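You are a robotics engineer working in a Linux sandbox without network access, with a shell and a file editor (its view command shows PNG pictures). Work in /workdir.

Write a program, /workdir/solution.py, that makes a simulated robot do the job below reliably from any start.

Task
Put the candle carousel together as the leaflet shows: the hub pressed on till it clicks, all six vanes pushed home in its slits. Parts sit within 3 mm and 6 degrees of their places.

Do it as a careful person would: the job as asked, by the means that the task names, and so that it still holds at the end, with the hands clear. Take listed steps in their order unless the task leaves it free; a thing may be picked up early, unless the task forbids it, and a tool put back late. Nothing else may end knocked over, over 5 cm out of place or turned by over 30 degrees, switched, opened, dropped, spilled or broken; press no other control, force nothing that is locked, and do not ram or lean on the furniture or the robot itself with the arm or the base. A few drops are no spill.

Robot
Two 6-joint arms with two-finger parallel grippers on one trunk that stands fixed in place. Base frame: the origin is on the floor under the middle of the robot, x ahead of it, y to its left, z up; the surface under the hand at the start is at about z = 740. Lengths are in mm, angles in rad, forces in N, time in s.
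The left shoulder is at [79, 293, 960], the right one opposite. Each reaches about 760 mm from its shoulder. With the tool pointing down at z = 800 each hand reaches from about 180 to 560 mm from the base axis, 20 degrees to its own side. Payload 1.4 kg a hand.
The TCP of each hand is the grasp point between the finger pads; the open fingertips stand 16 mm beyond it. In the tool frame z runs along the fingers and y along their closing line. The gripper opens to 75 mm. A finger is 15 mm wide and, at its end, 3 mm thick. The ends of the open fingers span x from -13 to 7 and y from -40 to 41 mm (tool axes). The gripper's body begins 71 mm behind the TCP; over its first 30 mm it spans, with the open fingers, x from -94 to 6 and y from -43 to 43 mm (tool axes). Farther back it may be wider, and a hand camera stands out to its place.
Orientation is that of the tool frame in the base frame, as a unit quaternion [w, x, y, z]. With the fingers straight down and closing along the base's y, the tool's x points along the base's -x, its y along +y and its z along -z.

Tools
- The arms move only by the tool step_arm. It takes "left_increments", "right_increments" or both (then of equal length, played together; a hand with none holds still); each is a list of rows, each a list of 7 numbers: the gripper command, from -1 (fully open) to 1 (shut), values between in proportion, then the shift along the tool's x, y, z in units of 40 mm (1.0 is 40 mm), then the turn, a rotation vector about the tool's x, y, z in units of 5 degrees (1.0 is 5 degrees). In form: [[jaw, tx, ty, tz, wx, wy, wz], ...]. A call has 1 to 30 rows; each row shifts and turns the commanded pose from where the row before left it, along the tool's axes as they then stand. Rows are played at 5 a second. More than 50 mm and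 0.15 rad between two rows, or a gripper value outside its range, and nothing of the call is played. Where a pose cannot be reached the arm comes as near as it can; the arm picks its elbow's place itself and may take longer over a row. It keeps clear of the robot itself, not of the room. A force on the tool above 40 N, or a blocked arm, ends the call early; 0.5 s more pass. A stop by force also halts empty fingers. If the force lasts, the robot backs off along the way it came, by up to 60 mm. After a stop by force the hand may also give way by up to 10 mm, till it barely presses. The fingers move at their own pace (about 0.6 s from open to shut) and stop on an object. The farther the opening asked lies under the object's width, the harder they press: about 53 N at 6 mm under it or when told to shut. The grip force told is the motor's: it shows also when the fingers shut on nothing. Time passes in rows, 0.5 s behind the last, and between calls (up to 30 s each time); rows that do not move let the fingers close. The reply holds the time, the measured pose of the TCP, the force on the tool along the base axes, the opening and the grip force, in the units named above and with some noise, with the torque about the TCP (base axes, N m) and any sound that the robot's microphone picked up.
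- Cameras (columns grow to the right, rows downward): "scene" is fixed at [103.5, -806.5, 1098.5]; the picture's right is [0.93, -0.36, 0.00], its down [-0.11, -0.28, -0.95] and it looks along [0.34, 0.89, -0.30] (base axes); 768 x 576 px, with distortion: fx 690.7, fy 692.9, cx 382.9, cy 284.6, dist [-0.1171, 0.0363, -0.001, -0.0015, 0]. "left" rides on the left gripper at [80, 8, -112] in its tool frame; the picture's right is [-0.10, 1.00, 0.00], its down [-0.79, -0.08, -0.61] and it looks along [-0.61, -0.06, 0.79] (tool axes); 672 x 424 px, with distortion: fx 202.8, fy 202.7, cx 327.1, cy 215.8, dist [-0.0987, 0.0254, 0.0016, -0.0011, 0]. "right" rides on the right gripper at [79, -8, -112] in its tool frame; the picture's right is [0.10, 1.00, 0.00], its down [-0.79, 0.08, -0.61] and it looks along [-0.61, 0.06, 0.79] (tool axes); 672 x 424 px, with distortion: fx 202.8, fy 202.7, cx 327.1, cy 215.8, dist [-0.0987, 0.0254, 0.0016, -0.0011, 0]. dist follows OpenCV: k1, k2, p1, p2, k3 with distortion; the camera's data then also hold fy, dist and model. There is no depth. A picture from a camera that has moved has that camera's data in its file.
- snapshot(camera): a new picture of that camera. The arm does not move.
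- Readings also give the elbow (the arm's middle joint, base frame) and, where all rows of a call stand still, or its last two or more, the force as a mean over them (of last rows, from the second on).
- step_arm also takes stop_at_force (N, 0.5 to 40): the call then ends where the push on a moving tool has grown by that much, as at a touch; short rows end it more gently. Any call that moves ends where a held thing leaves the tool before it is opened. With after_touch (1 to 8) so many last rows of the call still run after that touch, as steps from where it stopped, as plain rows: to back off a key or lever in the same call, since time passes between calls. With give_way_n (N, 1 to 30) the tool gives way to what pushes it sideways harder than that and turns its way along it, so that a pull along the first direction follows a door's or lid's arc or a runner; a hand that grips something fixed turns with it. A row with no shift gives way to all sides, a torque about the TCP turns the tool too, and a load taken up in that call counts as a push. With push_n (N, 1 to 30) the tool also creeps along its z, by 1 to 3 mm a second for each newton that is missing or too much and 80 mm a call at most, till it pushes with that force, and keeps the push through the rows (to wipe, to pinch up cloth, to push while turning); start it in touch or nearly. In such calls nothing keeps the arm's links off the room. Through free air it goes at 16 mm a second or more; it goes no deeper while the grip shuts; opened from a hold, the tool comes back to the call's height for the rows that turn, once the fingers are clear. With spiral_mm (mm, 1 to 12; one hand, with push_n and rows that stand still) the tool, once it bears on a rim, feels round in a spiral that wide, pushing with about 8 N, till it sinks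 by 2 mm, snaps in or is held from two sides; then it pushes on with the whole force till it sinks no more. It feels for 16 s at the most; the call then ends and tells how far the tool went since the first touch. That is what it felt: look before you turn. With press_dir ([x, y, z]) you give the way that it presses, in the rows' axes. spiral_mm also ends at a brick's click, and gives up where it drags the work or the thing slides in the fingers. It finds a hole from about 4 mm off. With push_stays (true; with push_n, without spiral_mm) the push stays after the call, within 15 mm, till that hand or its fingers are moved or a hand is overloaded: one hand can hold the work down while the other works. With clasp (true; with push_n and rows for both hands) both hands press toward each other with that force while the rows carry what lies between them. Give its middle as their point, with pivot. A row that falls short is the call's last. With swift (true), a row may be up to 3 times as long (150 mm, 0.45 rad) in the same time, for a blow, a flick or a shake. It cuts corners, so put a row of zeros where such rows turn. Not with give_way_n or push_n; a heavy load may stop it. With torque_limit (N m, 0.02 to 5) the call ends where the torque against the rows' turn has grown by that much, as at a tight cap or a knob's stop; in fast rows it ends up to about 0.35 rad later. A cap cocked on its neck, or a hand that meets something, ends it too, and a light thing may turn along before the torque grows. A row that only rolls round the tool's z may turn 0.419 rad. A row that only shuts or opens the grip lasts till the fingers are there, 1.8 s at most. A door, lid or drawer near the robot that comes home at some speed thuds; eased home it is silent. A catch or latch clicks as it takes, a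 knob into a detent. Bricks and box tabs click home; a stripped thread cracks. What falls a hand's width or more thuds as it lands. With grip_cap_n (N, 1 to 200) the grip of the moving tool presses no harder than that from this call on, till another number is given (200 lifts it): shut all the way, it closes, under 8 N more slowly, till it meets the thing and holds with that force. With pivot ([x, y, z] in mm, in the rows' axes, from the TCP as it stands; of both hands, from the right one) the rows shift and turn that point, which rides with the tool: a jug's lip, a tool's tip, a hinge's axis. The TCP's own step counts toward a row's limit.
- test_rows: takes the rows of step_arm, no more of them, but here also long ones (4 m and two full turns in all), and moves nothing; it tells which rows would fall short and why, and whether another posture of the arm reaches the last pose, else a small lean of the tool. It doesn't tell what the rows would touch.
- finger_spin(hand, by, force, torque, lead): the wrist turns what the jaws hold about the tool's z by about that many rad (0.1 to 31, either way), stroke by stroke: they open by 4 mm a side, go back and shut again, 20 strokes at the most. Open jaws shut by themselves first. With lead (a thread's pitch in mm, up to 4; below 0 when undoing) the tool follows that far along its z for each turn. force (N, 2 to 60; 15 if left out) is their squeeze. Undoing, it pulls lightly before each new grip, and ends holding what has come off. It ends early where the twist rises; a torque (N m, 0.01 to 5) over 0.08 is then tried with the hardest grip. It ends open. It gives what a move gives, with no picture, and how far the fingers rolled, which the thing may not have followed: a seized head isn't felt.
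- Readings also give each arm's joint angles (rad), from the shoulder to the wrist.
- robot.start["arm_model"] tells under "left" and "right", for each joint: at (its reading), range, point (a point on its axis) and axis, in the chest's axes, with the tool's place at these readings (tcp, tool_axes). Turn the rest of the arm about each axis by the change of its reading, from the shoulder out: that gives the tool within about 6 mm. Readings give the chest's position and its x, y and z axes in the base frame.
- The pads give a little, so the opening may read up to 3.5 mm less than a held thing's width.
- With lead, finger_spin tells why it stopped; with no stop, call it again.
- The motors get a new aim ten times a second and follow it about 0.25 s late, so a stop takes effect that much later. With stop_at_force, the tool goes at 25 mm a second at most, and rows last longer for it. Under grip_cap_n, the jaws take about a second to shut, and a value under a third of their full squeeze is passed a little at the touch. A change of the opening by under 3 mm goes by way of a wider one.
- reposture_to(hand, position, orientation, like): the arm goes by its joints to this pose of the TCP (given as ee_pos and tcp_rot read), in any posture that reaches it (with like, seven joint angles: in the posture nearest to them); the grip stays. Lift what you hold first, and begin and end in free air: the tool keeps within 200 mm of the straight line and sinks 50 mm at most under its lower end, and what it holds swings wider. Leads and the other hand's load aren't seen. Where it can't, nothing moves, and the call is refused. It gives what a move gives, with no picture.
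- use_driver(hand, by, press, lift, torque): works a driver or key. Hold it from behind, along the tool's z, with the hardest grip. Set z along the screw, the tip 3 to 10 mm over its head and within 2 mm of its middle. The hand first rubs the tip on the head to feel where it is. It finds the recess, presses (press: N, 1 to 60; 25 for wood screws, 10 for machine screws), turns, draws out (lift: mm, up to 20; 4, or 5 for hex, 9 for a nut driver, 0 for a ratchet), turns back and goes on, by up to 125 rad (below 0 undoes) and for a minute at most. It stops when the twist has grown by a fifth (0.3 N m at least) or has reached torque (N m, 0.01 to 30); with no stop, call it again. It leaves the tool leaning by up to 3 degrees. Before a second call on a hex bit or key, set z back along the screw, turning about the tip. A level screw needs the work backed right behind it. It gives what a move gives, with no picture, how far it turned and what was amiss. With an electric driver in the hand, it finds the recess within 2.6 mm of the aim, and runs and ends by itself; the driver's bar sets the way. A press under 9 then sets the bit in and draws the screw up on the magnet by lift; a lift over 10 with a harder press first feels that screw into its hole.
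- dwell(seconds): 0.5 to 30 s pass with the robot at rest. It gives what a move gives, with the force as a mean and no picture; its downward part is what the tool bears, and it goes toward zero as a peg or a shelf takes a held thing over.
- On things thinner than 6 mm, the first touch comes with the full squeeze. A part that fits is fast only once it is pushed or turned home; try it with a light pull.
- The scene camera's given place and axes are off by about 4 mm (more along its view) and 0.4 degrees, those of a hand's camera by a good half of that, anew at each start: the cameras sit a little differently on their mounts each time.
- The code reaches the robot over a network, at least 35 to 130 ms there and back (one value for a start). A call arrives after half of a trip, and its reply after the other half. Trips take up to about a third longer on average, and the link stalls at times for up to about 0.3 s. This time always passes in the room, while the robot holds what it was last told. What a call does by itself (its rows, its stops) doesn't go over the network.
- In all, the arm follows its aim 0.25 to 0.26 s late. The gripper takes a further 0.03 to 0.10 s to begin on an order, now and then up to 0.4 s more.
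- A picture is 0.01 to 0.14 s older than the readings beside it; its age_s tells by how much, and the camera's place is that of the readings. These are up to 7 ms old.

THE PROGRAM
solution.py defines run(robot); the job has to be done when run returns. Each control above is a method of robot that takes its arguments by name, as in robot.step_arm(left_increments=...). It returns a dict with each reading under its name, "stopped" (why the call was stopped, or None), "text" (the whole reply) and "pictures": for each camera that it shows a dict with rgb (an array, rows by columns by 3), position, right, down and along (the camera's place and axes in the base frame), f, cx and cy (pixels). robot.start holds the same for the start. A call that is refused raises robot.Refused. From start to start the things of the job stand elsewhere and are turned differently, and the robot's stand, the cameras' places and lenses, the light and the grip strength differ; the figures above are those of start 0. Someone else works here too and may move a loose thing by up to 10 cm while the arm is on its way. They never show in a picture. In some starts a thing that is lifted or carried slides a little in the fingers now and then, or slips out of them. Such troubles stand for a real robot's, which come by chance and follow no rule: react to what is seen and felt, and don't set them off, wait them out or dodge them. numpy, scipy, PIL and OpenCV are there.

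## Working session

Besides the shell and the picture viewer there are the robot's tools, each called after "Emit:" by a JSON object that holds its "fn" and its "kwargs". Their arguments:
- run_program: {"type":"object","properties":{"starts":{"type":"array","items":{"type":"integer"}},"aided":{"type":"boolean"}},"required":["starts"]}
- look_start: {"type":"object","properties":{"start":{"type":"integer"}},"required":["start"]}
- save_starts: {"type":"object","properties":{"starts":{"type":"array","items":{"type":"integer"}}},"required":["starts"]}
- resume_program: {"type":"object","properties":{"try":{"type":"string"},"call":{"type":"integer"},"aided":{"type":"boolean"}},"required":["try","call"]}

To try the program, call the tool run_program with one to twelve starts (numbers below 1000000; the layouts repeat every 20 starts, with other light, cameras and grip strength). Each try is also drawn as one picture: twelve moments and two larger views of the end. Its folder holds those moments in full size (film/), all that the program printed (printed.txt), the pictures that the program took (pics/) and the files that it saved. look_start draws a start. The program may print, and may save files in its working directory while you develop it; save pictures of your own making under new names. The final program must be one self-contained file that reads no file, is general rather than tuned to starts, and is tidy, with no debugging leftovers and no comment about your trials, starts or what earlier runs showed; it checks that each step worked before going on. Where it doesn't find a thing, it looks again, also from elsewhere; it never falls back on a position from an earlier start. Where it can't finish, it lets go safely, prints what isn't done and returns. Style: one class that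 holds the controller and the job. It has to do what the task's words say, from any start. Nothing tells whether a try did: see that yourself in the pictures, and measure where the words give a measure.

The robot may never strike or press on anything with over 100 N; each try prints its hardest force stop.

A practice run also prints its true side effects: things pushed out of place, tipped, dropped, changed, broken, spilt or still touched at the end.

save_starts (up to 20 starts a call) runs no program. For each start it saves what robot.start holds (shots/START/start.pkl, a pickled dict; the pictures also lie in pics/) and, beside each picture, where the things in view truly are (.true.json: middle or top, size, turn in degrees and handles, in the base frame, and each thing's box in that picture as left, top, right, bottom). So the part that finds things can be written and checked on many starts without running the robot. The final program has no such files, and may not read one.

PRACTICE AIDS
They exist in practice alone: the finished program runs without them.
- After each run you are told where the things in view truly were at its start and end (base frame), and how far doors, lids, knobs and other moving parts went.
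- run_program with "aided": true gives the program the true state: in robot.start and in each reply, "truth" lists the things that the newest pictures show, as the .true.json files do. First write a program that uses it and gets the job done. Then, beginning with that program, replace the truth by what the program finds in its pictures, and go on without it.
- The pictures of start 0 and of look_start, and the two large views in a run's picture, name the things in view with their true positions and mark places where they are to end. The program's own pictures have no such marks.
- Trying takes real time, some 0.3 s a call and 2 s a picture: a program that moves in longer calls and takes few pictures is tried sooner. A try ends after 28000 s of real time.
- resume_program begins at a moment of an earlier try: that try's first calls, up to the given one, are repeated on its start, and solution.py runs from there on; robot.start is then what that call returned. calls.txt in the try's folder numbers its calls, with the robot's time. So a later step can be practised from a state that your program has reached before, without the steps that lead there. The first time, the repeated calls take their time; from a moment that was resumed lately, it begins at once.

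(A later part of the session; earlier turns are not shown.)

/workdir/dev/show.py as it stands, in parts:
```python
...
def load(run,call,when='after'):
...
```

View /workdir/v/m.png

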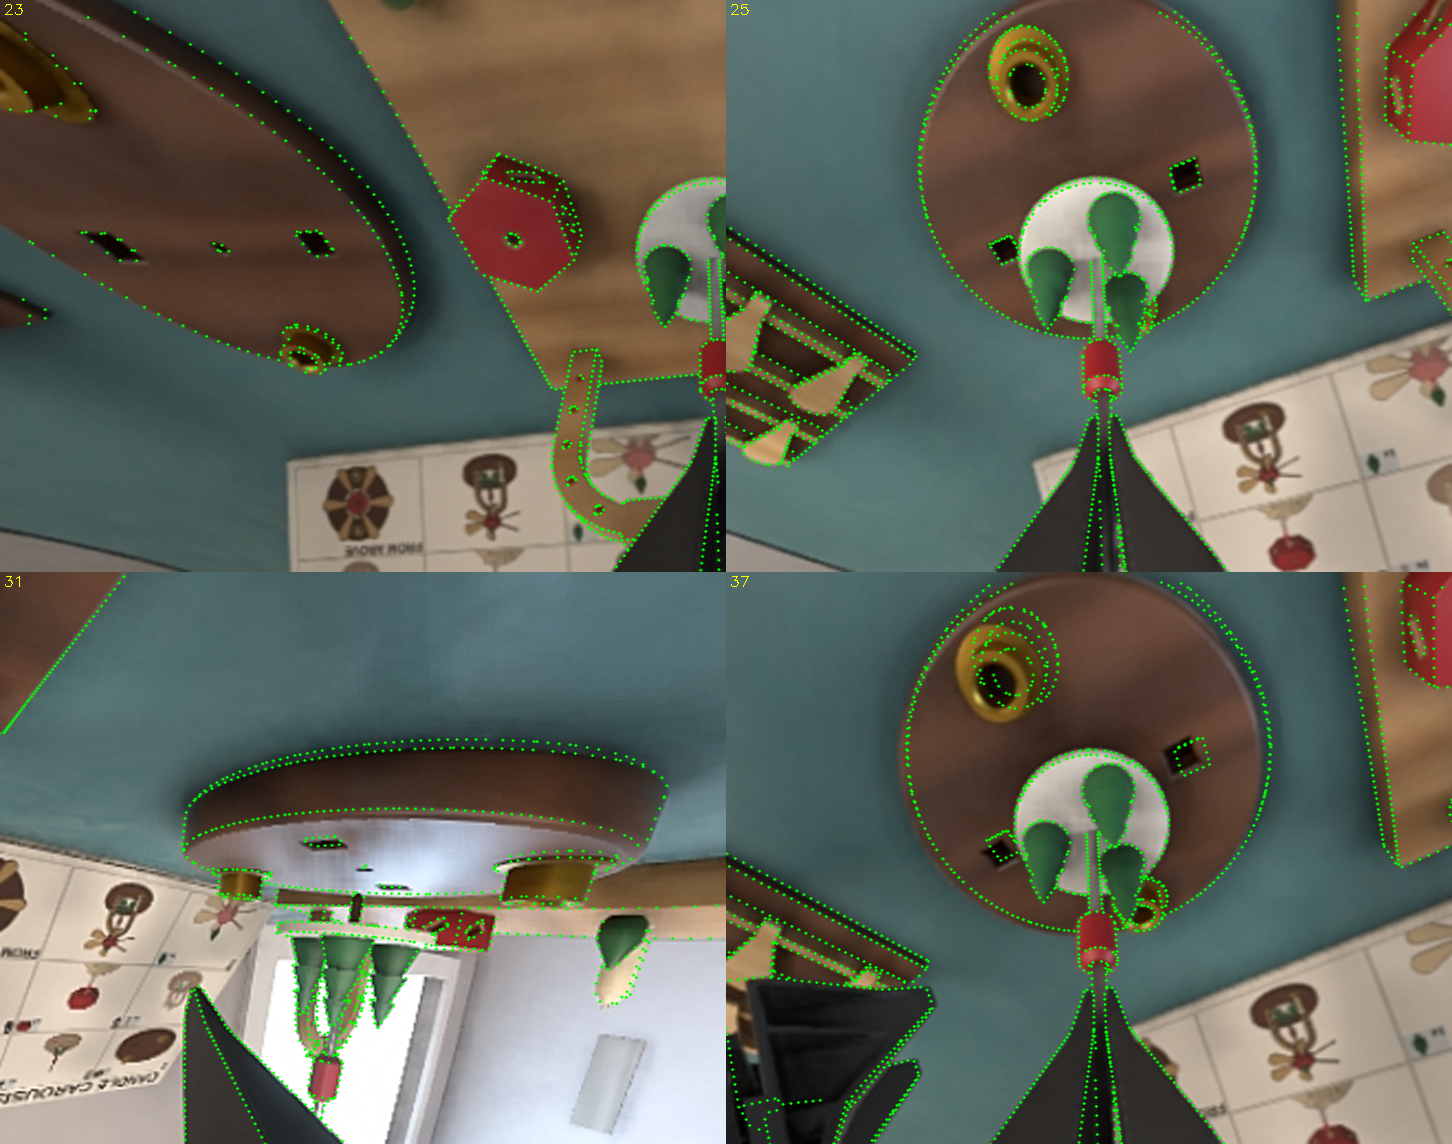

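```bash
cd /workdir
cat > /tmp/a.py <<'E'
import pickle,numpy as np
np.set_printoptions(precision=1,suppress=True,linewidth=200,floatmode='fixed',formatter={'float':lambda x:f'{x:5.1f}'})
r=pickle.load(open('runs/007_start13/rec.pkl','rb'))
prev={}
for d in r[20:75]:
    s=d['side']
    if s in prev:
        print(d['call'],s[0],len(d['path']),'dcmd',(d['cmd']-prev[s]['cmd']).clip(-.099,.099)*1e3,'dq',(d['q']-d['q0']).clip(-.099,.099)*1e3,'cmd-q',(d['cmd']-d['q'])*1e3,'L' if d['load'] is not None else '')
    prev[s]=d
E
python3 /tmp/a.py
```

```text
36 l 1 dcmd [ -0.0   0.2   0.1   0.2  -1.8  -0.4] dq [ -0.1  -0.1   0.1   0.2   0.0  -0.0] cmd-q [  0.9  -0.6  -3.7   2.9  -2.9  -0.7] 
37 l 1 dcmd [  0.1   0.3   0.1   0.1  -1.8  -0.4] dq [  1.3   0.1  -0.1  -0.2   0.2  -0.1] cmd-q [ -0.4  -0.4  -3.5   3.3  -5.0  -1.0] 
38 l 1 dcmd [ -0.7   0.2   0.2   0.3  -2.0  -0.3] dq [ -0.2  -1.0   4.0  -0.4   0.1  -0.0] cmd-q [ -0.8   0.8  -7.4   4.0  -7.0  -1.3] 
39 l 1 dcmd [ -0.6   3.0   4.6  -8.4  -2.0  -0.3] dq [ -0.8   1.2   3.3  -3.8  -0.4   0.1] cmd-q [ -0.6   2.6  -6.1  -0.6  -8.6  -1.7] L
40 l 1 dcmd [ -0.0   1.1   3.5  -4.6   0.0  -0.0] dq [  1.7   0.1   1.9  -5.1   0.1  -0.0] cmd-q [ -2.4   3.6  -4.6  -0.1  -8.6  -1.7] L
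41 l 1 dcmd [ -0.0   2.4   3.0   4.4  -0.1   0.1] dq [ -3.1   4.7   1.5  -1.9  -7.3  -1.9] cmd-q [  0.7   1.3  -3.0   6.2  -1.4   0.2] L
42 l 1 dcmd [ -0.0   2.1   6.1  -8.4   0.2  -0.1] dq [  0.7   0.8  11.7 -17.7   1.5  -0.1] cmd-q [ -0.0   2.6  -8.6  15.4  -2.6   0.2] L
43 l 1 dcmd [ -0.0   0.7   5.8 -16.2  -0.1   0.0] dq [  1.8   4.7   0.2  -3.7   2.1  -0.0] cmd-q [ -1.8  -1.3  -2.9   2.9  -4.8   0.2] L
44 l 1 dcmd [ -0.0   1.8   4.8  -6.6   0.0  -0.0] dq [ -0.0   1.9   3.6  -4.4   0.0  -0.0] cmd-q [ -1.8  -1.4  -1.8   0.8  -4.8   0.2] L
45 l 1 dcmd [ -0.0   1.7   4.2  -5.9   0.0  -0.0] dq [ -0.4  -0.5   6.1  -6.7   0.1  -0.0] cmd-q [ -1.3   0.8  -3.6   1.6  -4.9   0.3] L
46 l 1 dcmd [ -0.0   1.3   3.1  -4.4   0.0  -0.0] dq [ -0.5   0.5   1.4  -1.9  -0.5   0.1] cmd-q [ -0.9   1.5  -1.8  -0.9  -4.4   0.1] L
47 l 1 dcmd [ -0.0   2.6   3.2   4.1   0.0  -0.0] dq [ -2.4  -0.2   9.2  -9.8  -1.9  -0.0] cmd-q [  1.6   4.3  -7.8  13.0  -2.5   0.2] L
48 l 1 dcmd [ -0.0   2.2   5.3  -7.5   0.1  -0.1] dq [  1.3   5.5   1.0  -5.1   1.6   0.1] cmd-q [  0.3   1.1  -3.5  10.6  -3.9  -0.0] L
49 l 1 dcmd [ -0.0   2.1   4.7  -6.8  -0.0   0.0] dq [  1.1   0.5   2.3  -2.0   0.3  -0.1] cmd-q [ -0.9   2.7  -1.1   5.7  -4.3   0.1] L
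50 l 1 dcmd [ -0.0   0.0   0.0  -0.1  -0.0  -0.0] dq [  0.0   0.2   0.0  -0.1   0.0  -0.0] cmd-q [ -0.9   2.5  -1.1   5.8  -4.3   0.1] L
51 l 1 dcmd [ -0.0   2.1   1.9   5.8   0.0   0.0] dq [ -0.8  -1.0   6.2  -7.3   0.3  -0.1] cmd-q [ -0.0   5.5  -5.4  18.8  -4.5   0.1] L
52 l 1 dcmd [ -0.0  -0.0   0.1   0.2  -0.0  -0.0] dq [  0.0   0.0   0.0   0.0   0.0   0.0] cmd-q [ -0.0   5.5  -5.3  18.9  -4.5   0.1] L
53 l 1 dcmd [  0.0   2.1   1.9   5.9   0.0   0.0] dq [ -0.4   0.7   0.4   0.0  -1.9  -0.0] cmd-q [  0.3   6.9  -3.8  24.8  -2.7   0.2] L
54 l 1 dcmd [ -0.0   2.1   1.9   5.7   0.3  -0.1] dq [  0.9   0.2   1.6  -0.6   1.7   0.1] cmd-q [ -0.6   8.8  -3.5  31.0  -4.0  -0.0] L
55 l 1 dcmd [ -0.0  -2.8  -0.8 -16.2  -0.3   0.1] dq [ -1.2   0.0  -1.5  -0.4  -1.6  -0.1] cmd-q [  0.6   6.0  -2.8  15.3  -2.7   0.2] L
56 l 1 dcmd [ -0.0  -4.2  -3.8 -11.5  -0.1  -0.0] dq [  1.2  -1.4  -2.2   1.5   1.5   0.1] cmd-q [ -0.7   3.2  -4.4   2.2  -4.4   0.0] L
60 l 7 dcmd [ -0.2 -90.6 -23.2  99.0  -1.4  -1.5] dq [ -0.4 -83.5 -21.6  99.0  -1.8  -0.0] cmd-q [ -0.5  -3.5  -6.4  10.9  -4.0  -1.5] 
65 l 37 dcmd [-99.0   0.3  99.0 -99.0  99.0  99.0] dq [-99.0  -0.5  99.0 -99.0  99.0  99.0] cmd-q [  1.0   1.5  -4.1   8.7   2.8   0.1] 
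67 l 5 dcmd [-24.6  98.8 -99.0  14.1  -6.2  -3.5] dq [-23.6  98.1 -99.0  13.7  -6.2  -1.2] cmd-q [ -1.0  -0.7  -4.7  15.7   2.0  -1.5] 
69 l 4 dcmd [-14.9  70.7 -87.9  20.8 -11.4  -7.5] dq [-17.5  67.9 -89.1  22.1 -13.3  -0.9] cmd-q [  2.5   1.1  -6.6  17.5   3.6  -8.0] 
70 l 1 dcmd [  1.7   1.3  -1.1   2.2   1.1  -4.5] dq [  3.9  -1.6  -2.2  14.5   4.1  -2.1] cmd-q [  0.3   4.0  -5.6   5.2   0.6 -10.4] 
71 l 1 dcmd [ -0.6   2.1   0.2  -6.3  -1.3  -3.2] dq [ -0.9   7.4  -0.4  -9.0   0.2  -9.1] cmd-q [  0.6  -1.3  -5.0   7.9  -0.9  -4.5] 
72 l 1 dcmd [ -0.1  -2.3   0.4  -1.0  -1.5   2.2] dq [  0.6  -0.8  -0.2   1.7  -0.1   0.0] cmd-q [ -0.1  -2.8  -4.4   5.2  -2.3  -2.3] 
73 l 1 dcmd [ -0.5  -1.8   0.5  -2.0  -1.4   2.2] dq [  0.1  -3.9   0.0   2.8   0.0  -0.0] cmd-q [ -0.7  -0.7  -3.8   0.4  -3.7  -0.1] 
75 l 1 dcmd [  2.2  -1.4   1.1  -3.6  -1.1   1.6] dq [  0.4  -0.9   0.4  -8.8  -7.8   0.5] cmd-q [  0.6  -2.7  -6.2  10.8   2.6   1.5] 
78 l 7 dcmd [ -0.2 -63.2  -2.0  62.5  -4.0   0.7] dq [  1.2 -63.1  -1.9  68.5  -0.2   2.0] cmd-q [ -0.9  -4.5  -5.0   6.2   0.7  -1.8] L
79 l 2 dcmd [  1.2 -46.6  -5.2  55.3  -0.2   2.0] dq [ -0.4 -49.2  -3.4  58.9  -1.9  -0.0] cmd-q [  0.6  -1.9  -6.8   2.6   2.4   0.3] 
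82 l 31 dcmd [ 99.0  28.2 -99.0  99.0  99.0  99.0] dq [ 99.0  23.0 -99.0  99.0  99.0  99.0] cmd-q [ -3.9   3.2 -10.2   6.8  -5.9  -2.6] 
87 r 21 dcmd [ 99.0  99.0 -99.0 -99.0 -99.0 -99.0] dq [ 99.0  99.0 -99.0 -99.0 -99.0 -99.0] cmd-q [ -0.9   1.7   3.5 -14.2  -9.6  -3.2] 
89 l 3 dcmd [ -6.4  17.6  14.2 -32.6  -1.2   0.1] dq [ -9.2  18.7  12.5 -35.2  -5.2  -5.3] cmd-q [ -1.8   0.6  -8.5   8.6  -2.4   0.6] 
92 l 2 dcmd [  0.0  14.6   6.6 -17.9   1.0   3.3] dq [ -0.3  11.0  12.2 -22.1  -0.3  -0.2] cmd-q [ -2.2   3.0 -14.1  13.5  -1.4   3.9] 
93 l 1 dcmd [ -0.1   1.5  -3.0   2.9   0.7   2.1] dq [ -1.3  -0.5  -0.2  -0.0  -2.0   0.0] cmd-q [ -1.0   5.0 -17.0  16.4   1.4   6.0] 
94 l 1 dcmd [  0.7   1.7  -3.0   3.1   2.0   2.2] dq [  1.1   7.6 -17.4  19.0   0.7   9.9] cmd-q [ -1.4  -0.9  -2.6   0.6   2.6  -1.7] 
95 l 1 dcmd [  0.0  -2.8   7.2  -7.2   1.6  -3.7] dq [ -0.7  -0.2   4.0   0.3  -0.7   0.0] cmd-q [ -0.6  -3.4   0.6  -6.9   4.9  -5.5] 
96 l 1 dcmd [  0.5  -2.6   5.1  -7.6   2.0  -4.0] dq [ -0.1  -0.7   0.4   0.3   0.4  -0.1] cmd-q [ -0.1  -5.3   5.3 -14.8   6.4  -9.3] 
99 l 1 dcmd [  1.3  -0.4   4.3  -6.1   3.4  -0.1] dq [  0.9  -5.1  17.4 -22.6   0.3  -8.0] cmd-q [ -0.4  -1.0  -7.8   0.9   8.4  -2.7] 
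100 l 1 dcmd [ -0.0   1.8  -5.6   4.3   1.8   2.1] dq [  0.7   1.4  -7.7   6.2   3.6   3.9] cmd-q [ -1.2  -0.6  -5.7  -1.0   6.6  -4.4] 
101 l 1 dcmd [ -0.4   1.0  -1.1   0.6  -0.3  -0.2] dq [  0.1  -0.3  -0.2  -0.1   0.0   0.0] cmd-q [ -1.7   0.7  -6.7  -0.3   6.2  -4.6] 
102 l 1 dcmd [ -0.5   1.2  -1.0   0.7  -0.4  -0.1] dq [ -1.3   1.9  -3.6  -2.0  -0.8  -1.9] cmd-q [ -1.0  -0.0  -4.2   2.4   6.7  -2.9] 
103 l 1 dcmd [  0.3   0.0   1.2   1.7   0.1   0.9] dq [ -0.1  -0.0   0.5  -0.8  -0.5   0.2] cmd-q [ -0.6   0.0  -3.5   4.9   7.3  -2.2] 
104 l 1 dcmd [  0.3   3.4   2.4  -2.7   0.4   0.8] dq [  0.5   1.5   3.2  -1.2   0.9  -0.3] cmd-q [ -0.8   1.9  -4.3   3.5   6.8  -1.1] L
105 l 1 dcmd [  0.0   2.8   1.3  -4.2   0.0  -0.1] dq [ -0.0   0.4  -0.0  -0.1  -0.2   0.0] cmd-q [ -0.7   4.3  -3.0  -0.7   6.9  -1.2] L
106 l 1 dcmd [  0.0   2.4   1.9   5.9 -14.1   9.1] dq [ -0.2   4.2   1.4   5.2  -6.9   9.0] cmd-q [ -0.5   2.5  -2.5   0.1  -0.2  -1.0] L
107 l 1 dcmd [  0.0   6.3   1.9 -18.6  14.1  -9.4] dq [  0.1   6.3  -0.0 -12.0   4.8  -4.0] cmd-q [ -0.6   2.4  -0.6  -6.4   9.0  -6.5] L
108 l 1 dcmd [  0.0   2.6   1.1  -3.8   0.0  -0.1] dq [  0.4   2.1   0.7  -1.6   0.1  -0.1] cmd-q [ -1.0   2.9  -0.2  -8.6   8.9  -6.5] L
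109 l 1 dcmd [ -0.0   2.2   0.9  -3.3  -0.0  -0.2] dq [  0.7   3.0   1.3  -3.3   0.0   0.0] cmd-q [ -1.7   2.1  -0.6  -8.6   8.9  -6.7] L
110 l 1 dcmd [ -0.0   3.2   1.3  -4.6  -0.0  -0.1] dq [ -0.2   3.3   1.6  -4.2   0.2   0.0] cmd-q [ -1.5   2.0  -0.8  -9.0   8.6  -6.8] L
111 l 1 dcmd [ -0.0   3.5   1.4  -5.0  -0.0  -0.1] dq [  0.4   2.5   2.7  -5.2  -0.4   0.1] cmd-q [ -2.0   2.9  -2.1  -8.7   9.0  -7.1] L
```

```bash
cd /workdir; grep -v "look\|steer" runs/011_start0/log.txt | cut -c1-250 | tail -50
```

```text
[387 t543]    NOTE  ['heard: snap']
[391 t548] ===== pick vane 1 real 48
[392 t554]   travel left [ 269.3  338.5 1029.7] head -1 lean 16 leeway 0.22
[393 t558]   travel right [ 345.2 -223.4  816. ] head 80 lean 31 leeway 0.75
[411 t585]   travel left [429.2  70.5 966.9] head -110 lean 50 leeway 0.12
[423 t596] 47.3 ba[414  26 758]-97/0 ar[413  26 824]83/0 hu[413  27 924]-141/0
[424 t600]   travel right [425.3 -81.4 926.9] head 55 lean 44 leeway 0.72
[439 t614] 12.0 13.9 ba[414  26 758]-97/0 ar[413  26 824]83/0 va[423 -38 924]-80/36 hu[413  26 924]-141/0
[440 t615] 10.0 11.5 ba[414  26 758]-97/0 ar[413  26 824]83/0 va[423 -37 924]-80/36 hu[413  26 924]-141/0
[441 t616] 8.0 9.6 ba[414  26 758]-97/0 ar[413  26 824]83/0 va[423 -35 924]-80/36 hu[413  26 924]-141/0
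[442 t617] 6.0 6.6 ba[414  26 758]-97/0 ar[413  26 824]83/0 va[423 -32 925]-80/36 hu[413  26 924]-141/0
[443 t618] 4.0 5.3 ba[414  26 758]-97/0 ar[413  26 824]83/0 va[422 -31 925]-80/36 hu[413  26 924]-141/0
[444 t619] 2.0 3.0 ba[414  26 758]-97/0 ar[413  26 824]83/0 va[422 -29 924]-80/36 hu[413  26 924]-141/0
[445 t620] 0.0 0.6 ba[414  26 758]-97/0 ar[413  26 824]83/0 va[422 -26 924]-80/36 hu[413  26 924]-141/0
[447 t622] F 1 -0.1 [-1.3, -3.1, 1.1] [-5.6, 1.9, -5.0] ba[414  26 758]-97/0 ar[413  26 824]83/0 va[421 -26 925]-80/36 hu[413  27 925]-141/0
[449 t624] F 2 -0.9 [-3.3, -4.4, 0.1] [-5.8, 2.5, -2.9] ba[414  26 758]-97/0 ar[413  26 824]83/0 va[422 -25 925]-80/36 hu[413  27 925]-141/0
[451 t626] F 3 -1.1 [-1.4, -2.9, -1.7] [1.0, 1.0, -0.7] ba[414  26 758]-97/0 ar[413  26 824]83/0 va[422 -25 925]-80/36 hu[413  27 925]-141/0
[453 t628] F 4 -1.4 [-1.9, -5.2, 0.2] [-6.2, 4.0, -1.0] ba[414  26 758]-97/0 ar[413  26 824]83/0 va[422 -25 925]-80/36 hu[413  27 925]-141/0
[455 t630] F 5 -2.0 [-2.3, -4.8, -0.5] [3.6, 1.9, 0.5] ba[414  26 758]-97/0 ar[413  26 824]83/0 va[422 -25 925]-80/36 hu[413  27 925]-141/1
[457 t632] F 6.5 -2.0 [0.3, -6.1, -0.1] [-5.0, 5.4, -1.0] ba[414  26 758]-97/0 ar[413  26 824]83/0 va[422 -25 925]-80/36 hu[413  27 925]-141/1
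[459 t634] F 8 -2.1 [0.3, -4.9, 0.3] [-7.2, 6.8, -2.1] ba[414  26 758]-97/0 ar[413  26 824]83/0 va[422 -25 925]-80/36 hu[413  27 925]-141/0
[461 t636] F 10 -3.2 [1.4, -6.2, 3.1] [-3.8, 7.8, -0.8] ba[414  26 758]-97/0 ar[413  26 824]83/0 va[422 -25 925]-80/36 hu[413  27 925]-141/1
[463 t638] F 12 -4.0 [-0.6, -12.4, -1.0] [-3.1, 10.0, 0.5] ba[414  26 758]-97/0 ar[413  26 824]83/0 va[422 -25 925]-80/36 hu[413  27 925]-141/0
[465 t640] F 14 -4.1 [-4.0, -13.3, -0.1] [2.7, 10.2, 0.5] ba[414  26 758]-97/0 ar[413  26 824]83/0 va[422 -25 925]-80/36 hu[413  27 925]-141/0
[467 t642] F 10 -2.9 [2.5, -6.9, 0.7] [-6.7, 8.5, -1.9] ba[414  26 758]-97/0 ar[413  26 824]83/0 va[422 -25 925]-80/36 hu[413  27 925]-141/0
[469 t644] F 6 -1.6 [1.6, -2.6, -1.5] [3.2, 2.2, 0.9] ba[414  26 758]-97/0 ar[413  26 824]83/0 va[422 -25 924]-80/36 hu[412  27 925]-141/1
[471 t646] F 3 -1.0 [0.5, -0.6, 0.2] [-5.5, 2.6, -0.6] ba[414  26 758]-97/0 ar[413  26 824]83/0 va[422 -25 925]-80/36 hu[412  27 925]-141/1
[473 t648] F 0 1.3 [-3.4, -1.3, 0.3] [6.1, -0.4, -0.2] ba[414  26 758]-97/0 ar[413  26 824]83/0 va[422 -25 924]-80/36 hu[412  27 924]-141/1
[475 t650] ba[414  26 758]-97/0 ar[413  26 824]83/0 va[421 -25 923]-80/36 hu[412  27 924]-141/1
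[476 t652] ba[414  26 758]-97/0 ar[413  26 824]83/0 va[421 -25 923]-80/36 hu[412  27 924]-141/1
[478 t657] ba[414  26 758]-97/0 ar[413  26 824]83/0 va[422 -27 920]-81/35 hu[413  26 923]-141/0
[480 t657] ===== end real 251
```

```bash
cd /workdir; awk '/pick candle 1/{f=1} f' runs/007_start1/log.txt | cut -c1-330 | sed -E 's/ (bl|re|va[1-6]|fi|hu):[0-9]+\/[0-9]+//g' | head -48
```

```text
[151 t198] ===== pick candle 1 real 390
[152 t206]   travel right [ 271.9 -341.5 1029.2] head -0 lean 15 leeway 0.24
[154 t222]   travel left [281.1 308.6 831.8] head 78 lean 45 leeway 0.29
[155 t222]   look l ca1:44/79 ca2:53/63  | ar [-0.1 -0.1 84.2] true[ 0.1  0.1 -0.2] tilt0
[156 t225]   steer 1 [-0.9 -0.1  1.4] 0.1deg
[157 t225]   look l ca1:54/72 ca2:68/63  | ar [-0.1 -0.1 84.3] true[ 0.1  0.1 -0.3] tilt0
[159 t228]   steer 2 [-0.2 -0.3 -0.5] 0.2deg
[160 t228]   look l ca1:61/70 ca2:88/63  | ar [-0.1 -0.1 84.3] true[ 0.1  0.1 -0.3] tilt0
[162 t230]   steer 2 [-0.2 -0.2 -0.4] 0.2deg
[167 t236]   look l ca1:68/79 ca2:69/67  | ca1 [-243.3 -261.8   70.8] true[ 2.6 -0.4  0.2] tilt1
[167 t236] ===== place candle 1 real 434
[169 t246]   travel left [408.3  55.8 844.1] head -35 lean 45 leeway 0.83
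[170 t246]   look l ar:273/90 ba:240/87 ca1:56/71 sp:148/88  | ca1 [ -5.5 -64.9  89.5] true[ 0.6 -0.8  0.5] tilt1
[171 t253]   travel right [388.1 -87.3 851.7] head 15 lean 65 leeway 0.42
[172 t253]   look r ar:172/85 ba:155/56 ca1:31/87 sp:151/88  | ca1 [ -5.8 -65.5  89.9] true[ 0.8 -0.2 -0.9] tilt1
[174 t257]   steer 2 [ 0.5  0.4 -0.1] 0.0deg
[175 t257]   look l ar:204/88 ba:249/84 ca1:66/71 sp:150/88  | ca1 [  0.2 -65.2  78.4] true[ 0.8  0.3 -0.4] tilt0
[176 t257]   look r ar:172/85 ba:152/56 ca1:31/89 sp:149/87  | ca1 [  0.2 -65.3  78.6] true[ 0.9  0.5 -0.6] tilt0
[181 t263]   steer 5 [ 0.2  0.4 -0.7] 0.3deg
[182 t263]   look l ar:193/88 ba:227/85 ca1:68/72 sp:141/87  | ca1 [  1.4 -65.7  71.5] true[ 1.   0.3 -0.5] tilt1
[183 t263]   look r ar:166/87 ba:142/54 ca1:31/87 sp:153/88  | ca1 [  1.3 -65.8  71.5] true[ 1.   0.3 -0.5] tilt1
[187 t268]   steer 4 [-0.4 -0.1 -0.1] 0.3deg
[187 t268] ===== push candle 1 real 491
[208 t288]   push 14.1/0.4@0(2) 12.5/0.4@0(4) 11.1/0.6@0(3) 9.6/0.5@0(3) 8.2/0.6@0(2) 6.6/0.6@0(2) 5.0/0.6@0(2) 3.2/0.6@0(1) 1.1/1.1@0(3) -0.2/1.2@0(4) -0.4/1.5@0(6) -0.8/1.2@2(9) -0.9/1.0@4(8) -1.7/0.7@6(13) -1.6/0.3@6(11) -2.1/0.2@8(15) -2.5/0.7@10(14) -3.2/1.3@12(14) -2.9/1.2@12(17) -2.1/1.1@6(17) -0.9/2.0@0(11)
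[209 t288]   look l ar:165/88 ba:214/80 ca1:50/69 sp:121/87  | ca1 [  0.5 -63.6  56.2] true[ 1.2  0.1 -2.2] tilt1
[210 t288]   look r ar:167/83 ba:132/53 ca1:15/75 sp:147/85  | ca1 [  0.6 -63.4  56.2] true[ 1.1 -0.2 -2.2] tilt1
[210 t288]   out 2.2
[212 t292]   look r ar:166/85 ba:146/55 ca1:28/83 sp:148/86  | ca1 [ -0.  -64.4  74.4] true[ 0.8  0.5 -2.4] tilt1
[214 t295]   steer 2 [ 1.  -0.4 -0.3] 0.3deg
[215 t295]   look l ar:197/89 ba:242/83 ca1:63/72 sp:146/87  | ca1 [  0.3 -64.2  77.6] true[ 1.4  0.6 -2.6] tilt1
[216 t295]   look r ar:164/83 ba:147/55 ca1:29/78 sp:151/87  | ca1 [  0.4 -64.   77.4] true[ 1.3  0.4 -2.4] tilt1
[221 t301]   steer 5 [-0.3 -0.1 -0.3] 0.1deg
[222 t301]   look l ar:198/87 ba:221/85 ca1:63/69 sp:145/87  | ca1 [  0.4 -65.4  72.3] true[ 0.7  0.6 -2.3] tilt1
[223 t301]   look r ar:161/84 ba:146/55 ca1:29/78 sp:151/86  | ca1 [  0.4 -65.3  72.3] true[ 0.6  0.5 -2.3] tilt1
[228 t307]   steer 5 [ 0.3 -0.6  0.1] 0.1deg
[228 t307] ===== push candle 1 real 571
[248 t326]   push 14.6/0.6@0(1) 13.3/0.3@0(1) 12.2/0.8@0(3) 10.9/0.7@0(1) 9.4/0.2@0(2) 7.7/1.0@0(3) 5.9/1.4@0(2) 4.2/0.9@0(2) 2.4/1.0@0(3) 1.3/1.3@0(4) 0.8/1.3@0(8) 0.4/0.9@2(10) 0.0/0.8@4(12) -0.3/0.3@6(13) -0.8/0.3@8(16) -1.1/0.9@10(14) -1.9/1.3@12(18) -2.1/1.2@12(18) -0.5/1.0@6(14) 0.6/2.3@0(17)
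[249 t326]   look l ar:172/88 ba:211/80 ca1:46/70 sp:117/87  | ca1 [  0.5 -63.5  57.2] true[-0.   0.6 -3.2] tilt1
[250 t326]   look r ar:167/81 ba:134/54 ca1:17/82 sp:148/85  | ca1 [  0.6 -63.2  57.3] true[-0.1  0.3 -3.3] tilt1
[250 t326]   out 3.3
[252 t330]   look r ar:165/85 ba:147/56 ca1:28/76 sp:151/86  | ca1 [ -0.1 -64.7  73.9] true[ 0.2 -0.5 -3.9] tilt1
[255 t334]   steer 3 [ 0.   1.1 -0.9] 0.1deg
[256 t334]   look l ar:190/89 ba:224/84 ca1:64/71 sp:150/90  | ca1 [  0.3 -65.7  76.5] true[-0.2  0.5 -3.5] tilt1
[257 t334]   look r ar:165/85 ba:146/55 ca1:29/72 sp:153/87  | ca1 [  0.4 -65.6  76.4] true[-0.2  0.5 -3.4] tilt1
[261 t339]   steer 4 [-0.1  0.2 -0. ] 0.1deg
[262 t339]   look l ar:192/88 ba:211/84 ca1:64/75 sp:144/89  | ca1 [ -0.2 -64.9  72.4] true[-0.   0.8 -3.4] tilt1
[263 t339]   look r ar:163/85 ba:146/56 ca1:28/77 sp:150/87  | ca1 [ -0.2 -65.   72.5] true[ 0.   0.8 -4.5] tilt1
[268 t345]   steer 5 [-0.3 -0.5 -0.7] 0.2deg
```

```bash
cd /workdir; grep -v "steer\|travel" runs/010_start0/log.txt | sed -E 's/ (bl|re|va[2-6]|fi|ca[12]):[0-9]+\/[0-9]+//g' | cut -c1-200 | tail -32
```

```text
[408 t578]   look r ar:47/81 ba:109/89 hu:40/83 sp:44/92 va1:89/91  | va1 [ 83.7  22.7 181.8] true[ 2.2 -0.1  1.2] tilt35
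[413 t587]   look l ar:129/85 ba:100/88 hu:95/89 sp:116/86 va1:21/72  | va1 [ 84.5  22.4 182.5] true[ 1.4  0.3 -0.5] tilt35
[415 t589]   look r ar:48/86 ba:126/90 hu:51/78 sp:65/88 va1:97/90  | va1 [ 70.2  22.3 183.6] true[1.5 0.6 0.4] tilt35
[416 t589]   look l ar:133/86 ba:98/88 hu:98/90 sp:111/88 va1:17/56  | va1 [ 70.2  22.3 183.6] true[1.5 0.6 0.4] tilt35
[422 t596]   look r ar:47/89 ba:132/89 hu:52/67 sp:77/86 va1:99/90  | va1 [ 64.7  18.8 182. ] true[ 1.5  0.4 -0. ] tilt35
[423 t596]   look l ar:127/86 ba:96/89 hu:99/89 sp:111/87  | va1 [ 64.6  18.8 182. ] true[1.5 0.4 0. ] tilt35
[428 t602] ===== push vane 1 real 108
[429 t603] 14.0 13.7 ba[414  26 758]-97/0 sp[413  26 835]-141/0 ar[413  26 824]83/0 va[424 -37 925]-81/35 hu[413  27 923]-141/0
[430 t604] 12.0 12.0 ba[414  26 758]-97/0 sp[414  26 835]-141/0 ar[413  26 824]83/0 va[424 -36 924]-80/35 hu[414  27 923]-141/0
[431 t605] 10.0 9.6 ba[414  26 758]-97/0 sp[413  26 835]-141/0 ar[413  26 824]83/0 va[424 -33 924]-80/35 hu[413  27 923]-140/0
[432 t606] 8.0 8.0 ba[414  26 758]-97/0 sp[413  26 835]-141/0 ar[413  26 824]83/0 va[423 -32 924]-80/35 hu[413  27 923]-140/0
[433 t607] 6.0 5.5 ba[414  26 758]-97/0 sp[413  26 835]-141/0 ar[413  26 824]83/0 va[423 -29 924]-80/35 hu[413  27 923]-141/0
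[434 t608] 4.0 4.1 ba[414  26 758]-97/0 sp[414  26 835]-141/0 ar[413  26 824]83/0 va[423 -28 924]-80/35 hu[414  27 923]-141/0
[435 t609] F 0 2.1 [-1.8, -3.5, -1.8] ba[414  26 758]-97/0 sp[413  27 835]-141/1 ar[413  26 824]83/1 va[421 -26 924]-80/35 hu[412  28 923]-141/1
[436 t610] F 0.5 0.2 [-2.6, -4.7, -1.1] ba[414  26 758]-97/0 sp[413  27 835]-141/1 ar[413  27 825]83/1 va[422 -24 924]-80/35 hu[412  29 923]-141/1
[437 t611] F 1 -0.3 [1.7, 0.6, 0.4] ba[414  26 758]-97/0 sp[413  27 835]-141/1 ar[413  27 825]83/1 va[422 -24 924]-81/35 hu[413  29 923]-141/1
[438 t612] F 1.5 -1.8 [2.7, 3.1, 0.1] ba[414  26 758]-97/0 sp[414  28 835]-141/1 ar[413  27 825]83/1 va[422 -22 923]-81/35 hu[414  30 923]-141/1
[439 t614] F 2 -3.5 [-2.1, -3.1, -2.1] ba[414  26 758]-97/0 sp[414  29 836]-141/2 ar[413  28 826]83/2 va[422 -21 924]-81/35 hu[413  31 924]-141/2
[440 t614] F 2.5 -4.4 [3.0, 3.4, 0.0] ba[414  26 758]-97/0 sp[413  29 835]-141/2 ar[413  29 826]83/2 va[422 -19 923]-80/35 hu[413  33 923]-141/2
[441 t616] F 3 -5.1 [-2.1, -4.0, -1.6] ba[414  26 758]-97/0 sp[413  30 835]-141/3 ar[413  29 826]83/2 va[422 -19 924]-80/35 hu[413  33 923]-140/3
[442 t617] F 4 -7.1 [-3.7, -5.1, -1.8] ba[414  26 758]-97/0 sp[413  30 835]-140/3 ar[413  29 827]83/3 va[422 -17 924]-80/35 hu[412  35 923]-140/3
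[443 t618] F 5 -9.2 [2.1, 1.8, 1.4] ba[414  26 758]-97/0 sp[413  31 835]-139/4 ar[413  30 828]83/4 va[422 -15 924]-80/35 hu[412  37 923]-139/4
[444 t619] F 6 -10.8 [3.0, 2.6, 0.9] ba[414  26 758]-97/0 sp[413  32 835]-138/4 ar[413  31 828]83/4 va[422 -14 923]-80/35 hu[412  38 923]-138/4
[445 t620] F 3 -6.7 [2.2, 2.5, 0.8] ba[414  26 758]-97/0 sp[413  31 835]-137/4 ar[413  30 827]83/3 va[422 -16 924]-80/35 hu[411  36 923]-137/4
[446 t622] F 0 -0.1 [0.4, 1.1, 0.7] ba[414  26 758]-97/0 sp[412  28 835]-138/2 ar[412  28 825]83/1 va[421 -22 924]-81/35 hu[411  30 923]-137/2
[447 t622] ba[414  26 758]-97/0 sp[413  27 835]-137/1 ar[413  27 824]83/1 va[421 -24 924]-81/35 hu[412  28 923]-137/1
[448 t624] ba[414  26 758]-97/0 sp[413  26 835]-138/0 ar[413  26 824]83/0 va[424 -26 920]-79/35 hu[413  26 923]-137/0
[449 t626] ba[414  26 758]-97/0 sp[413  26 835]-138/0 ar[413  26 824]83/0 va[424 -26 920]-79/35 hu[413  26 923]-137/0
[450 t626]   look r ar:66/82 ba:144/80 hu:74/85 sp:84/86 va1:96/13 LOST va1 | va1 [ 52.7  -6.7 215.8] true[ -2.3  23.  -35.8] tilt35
[451 t626]   look l ar:131/83 ba:96/88 hu:93/85 sp:119/83 va1:28/21 LOST va1 | va1 [ 52.7  -6.8 215.7] true[ -2.3  23.1 -35.7] tilt35
[451 t626] EXC Trouble('done')
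[451 t626] ===== end real 152
```

```bash
cd /workdir; export OMP_NUM_THREADS=1; python3 dev/show.py runs/007_start1 3 4 2 182:candle_1:120:130 183:candle_1:120:130 209:candle_1:120:130 210:candle_1:120:130 256:candle_1:120:130 257:candle_1:120:130
```

```text
(no output)
```

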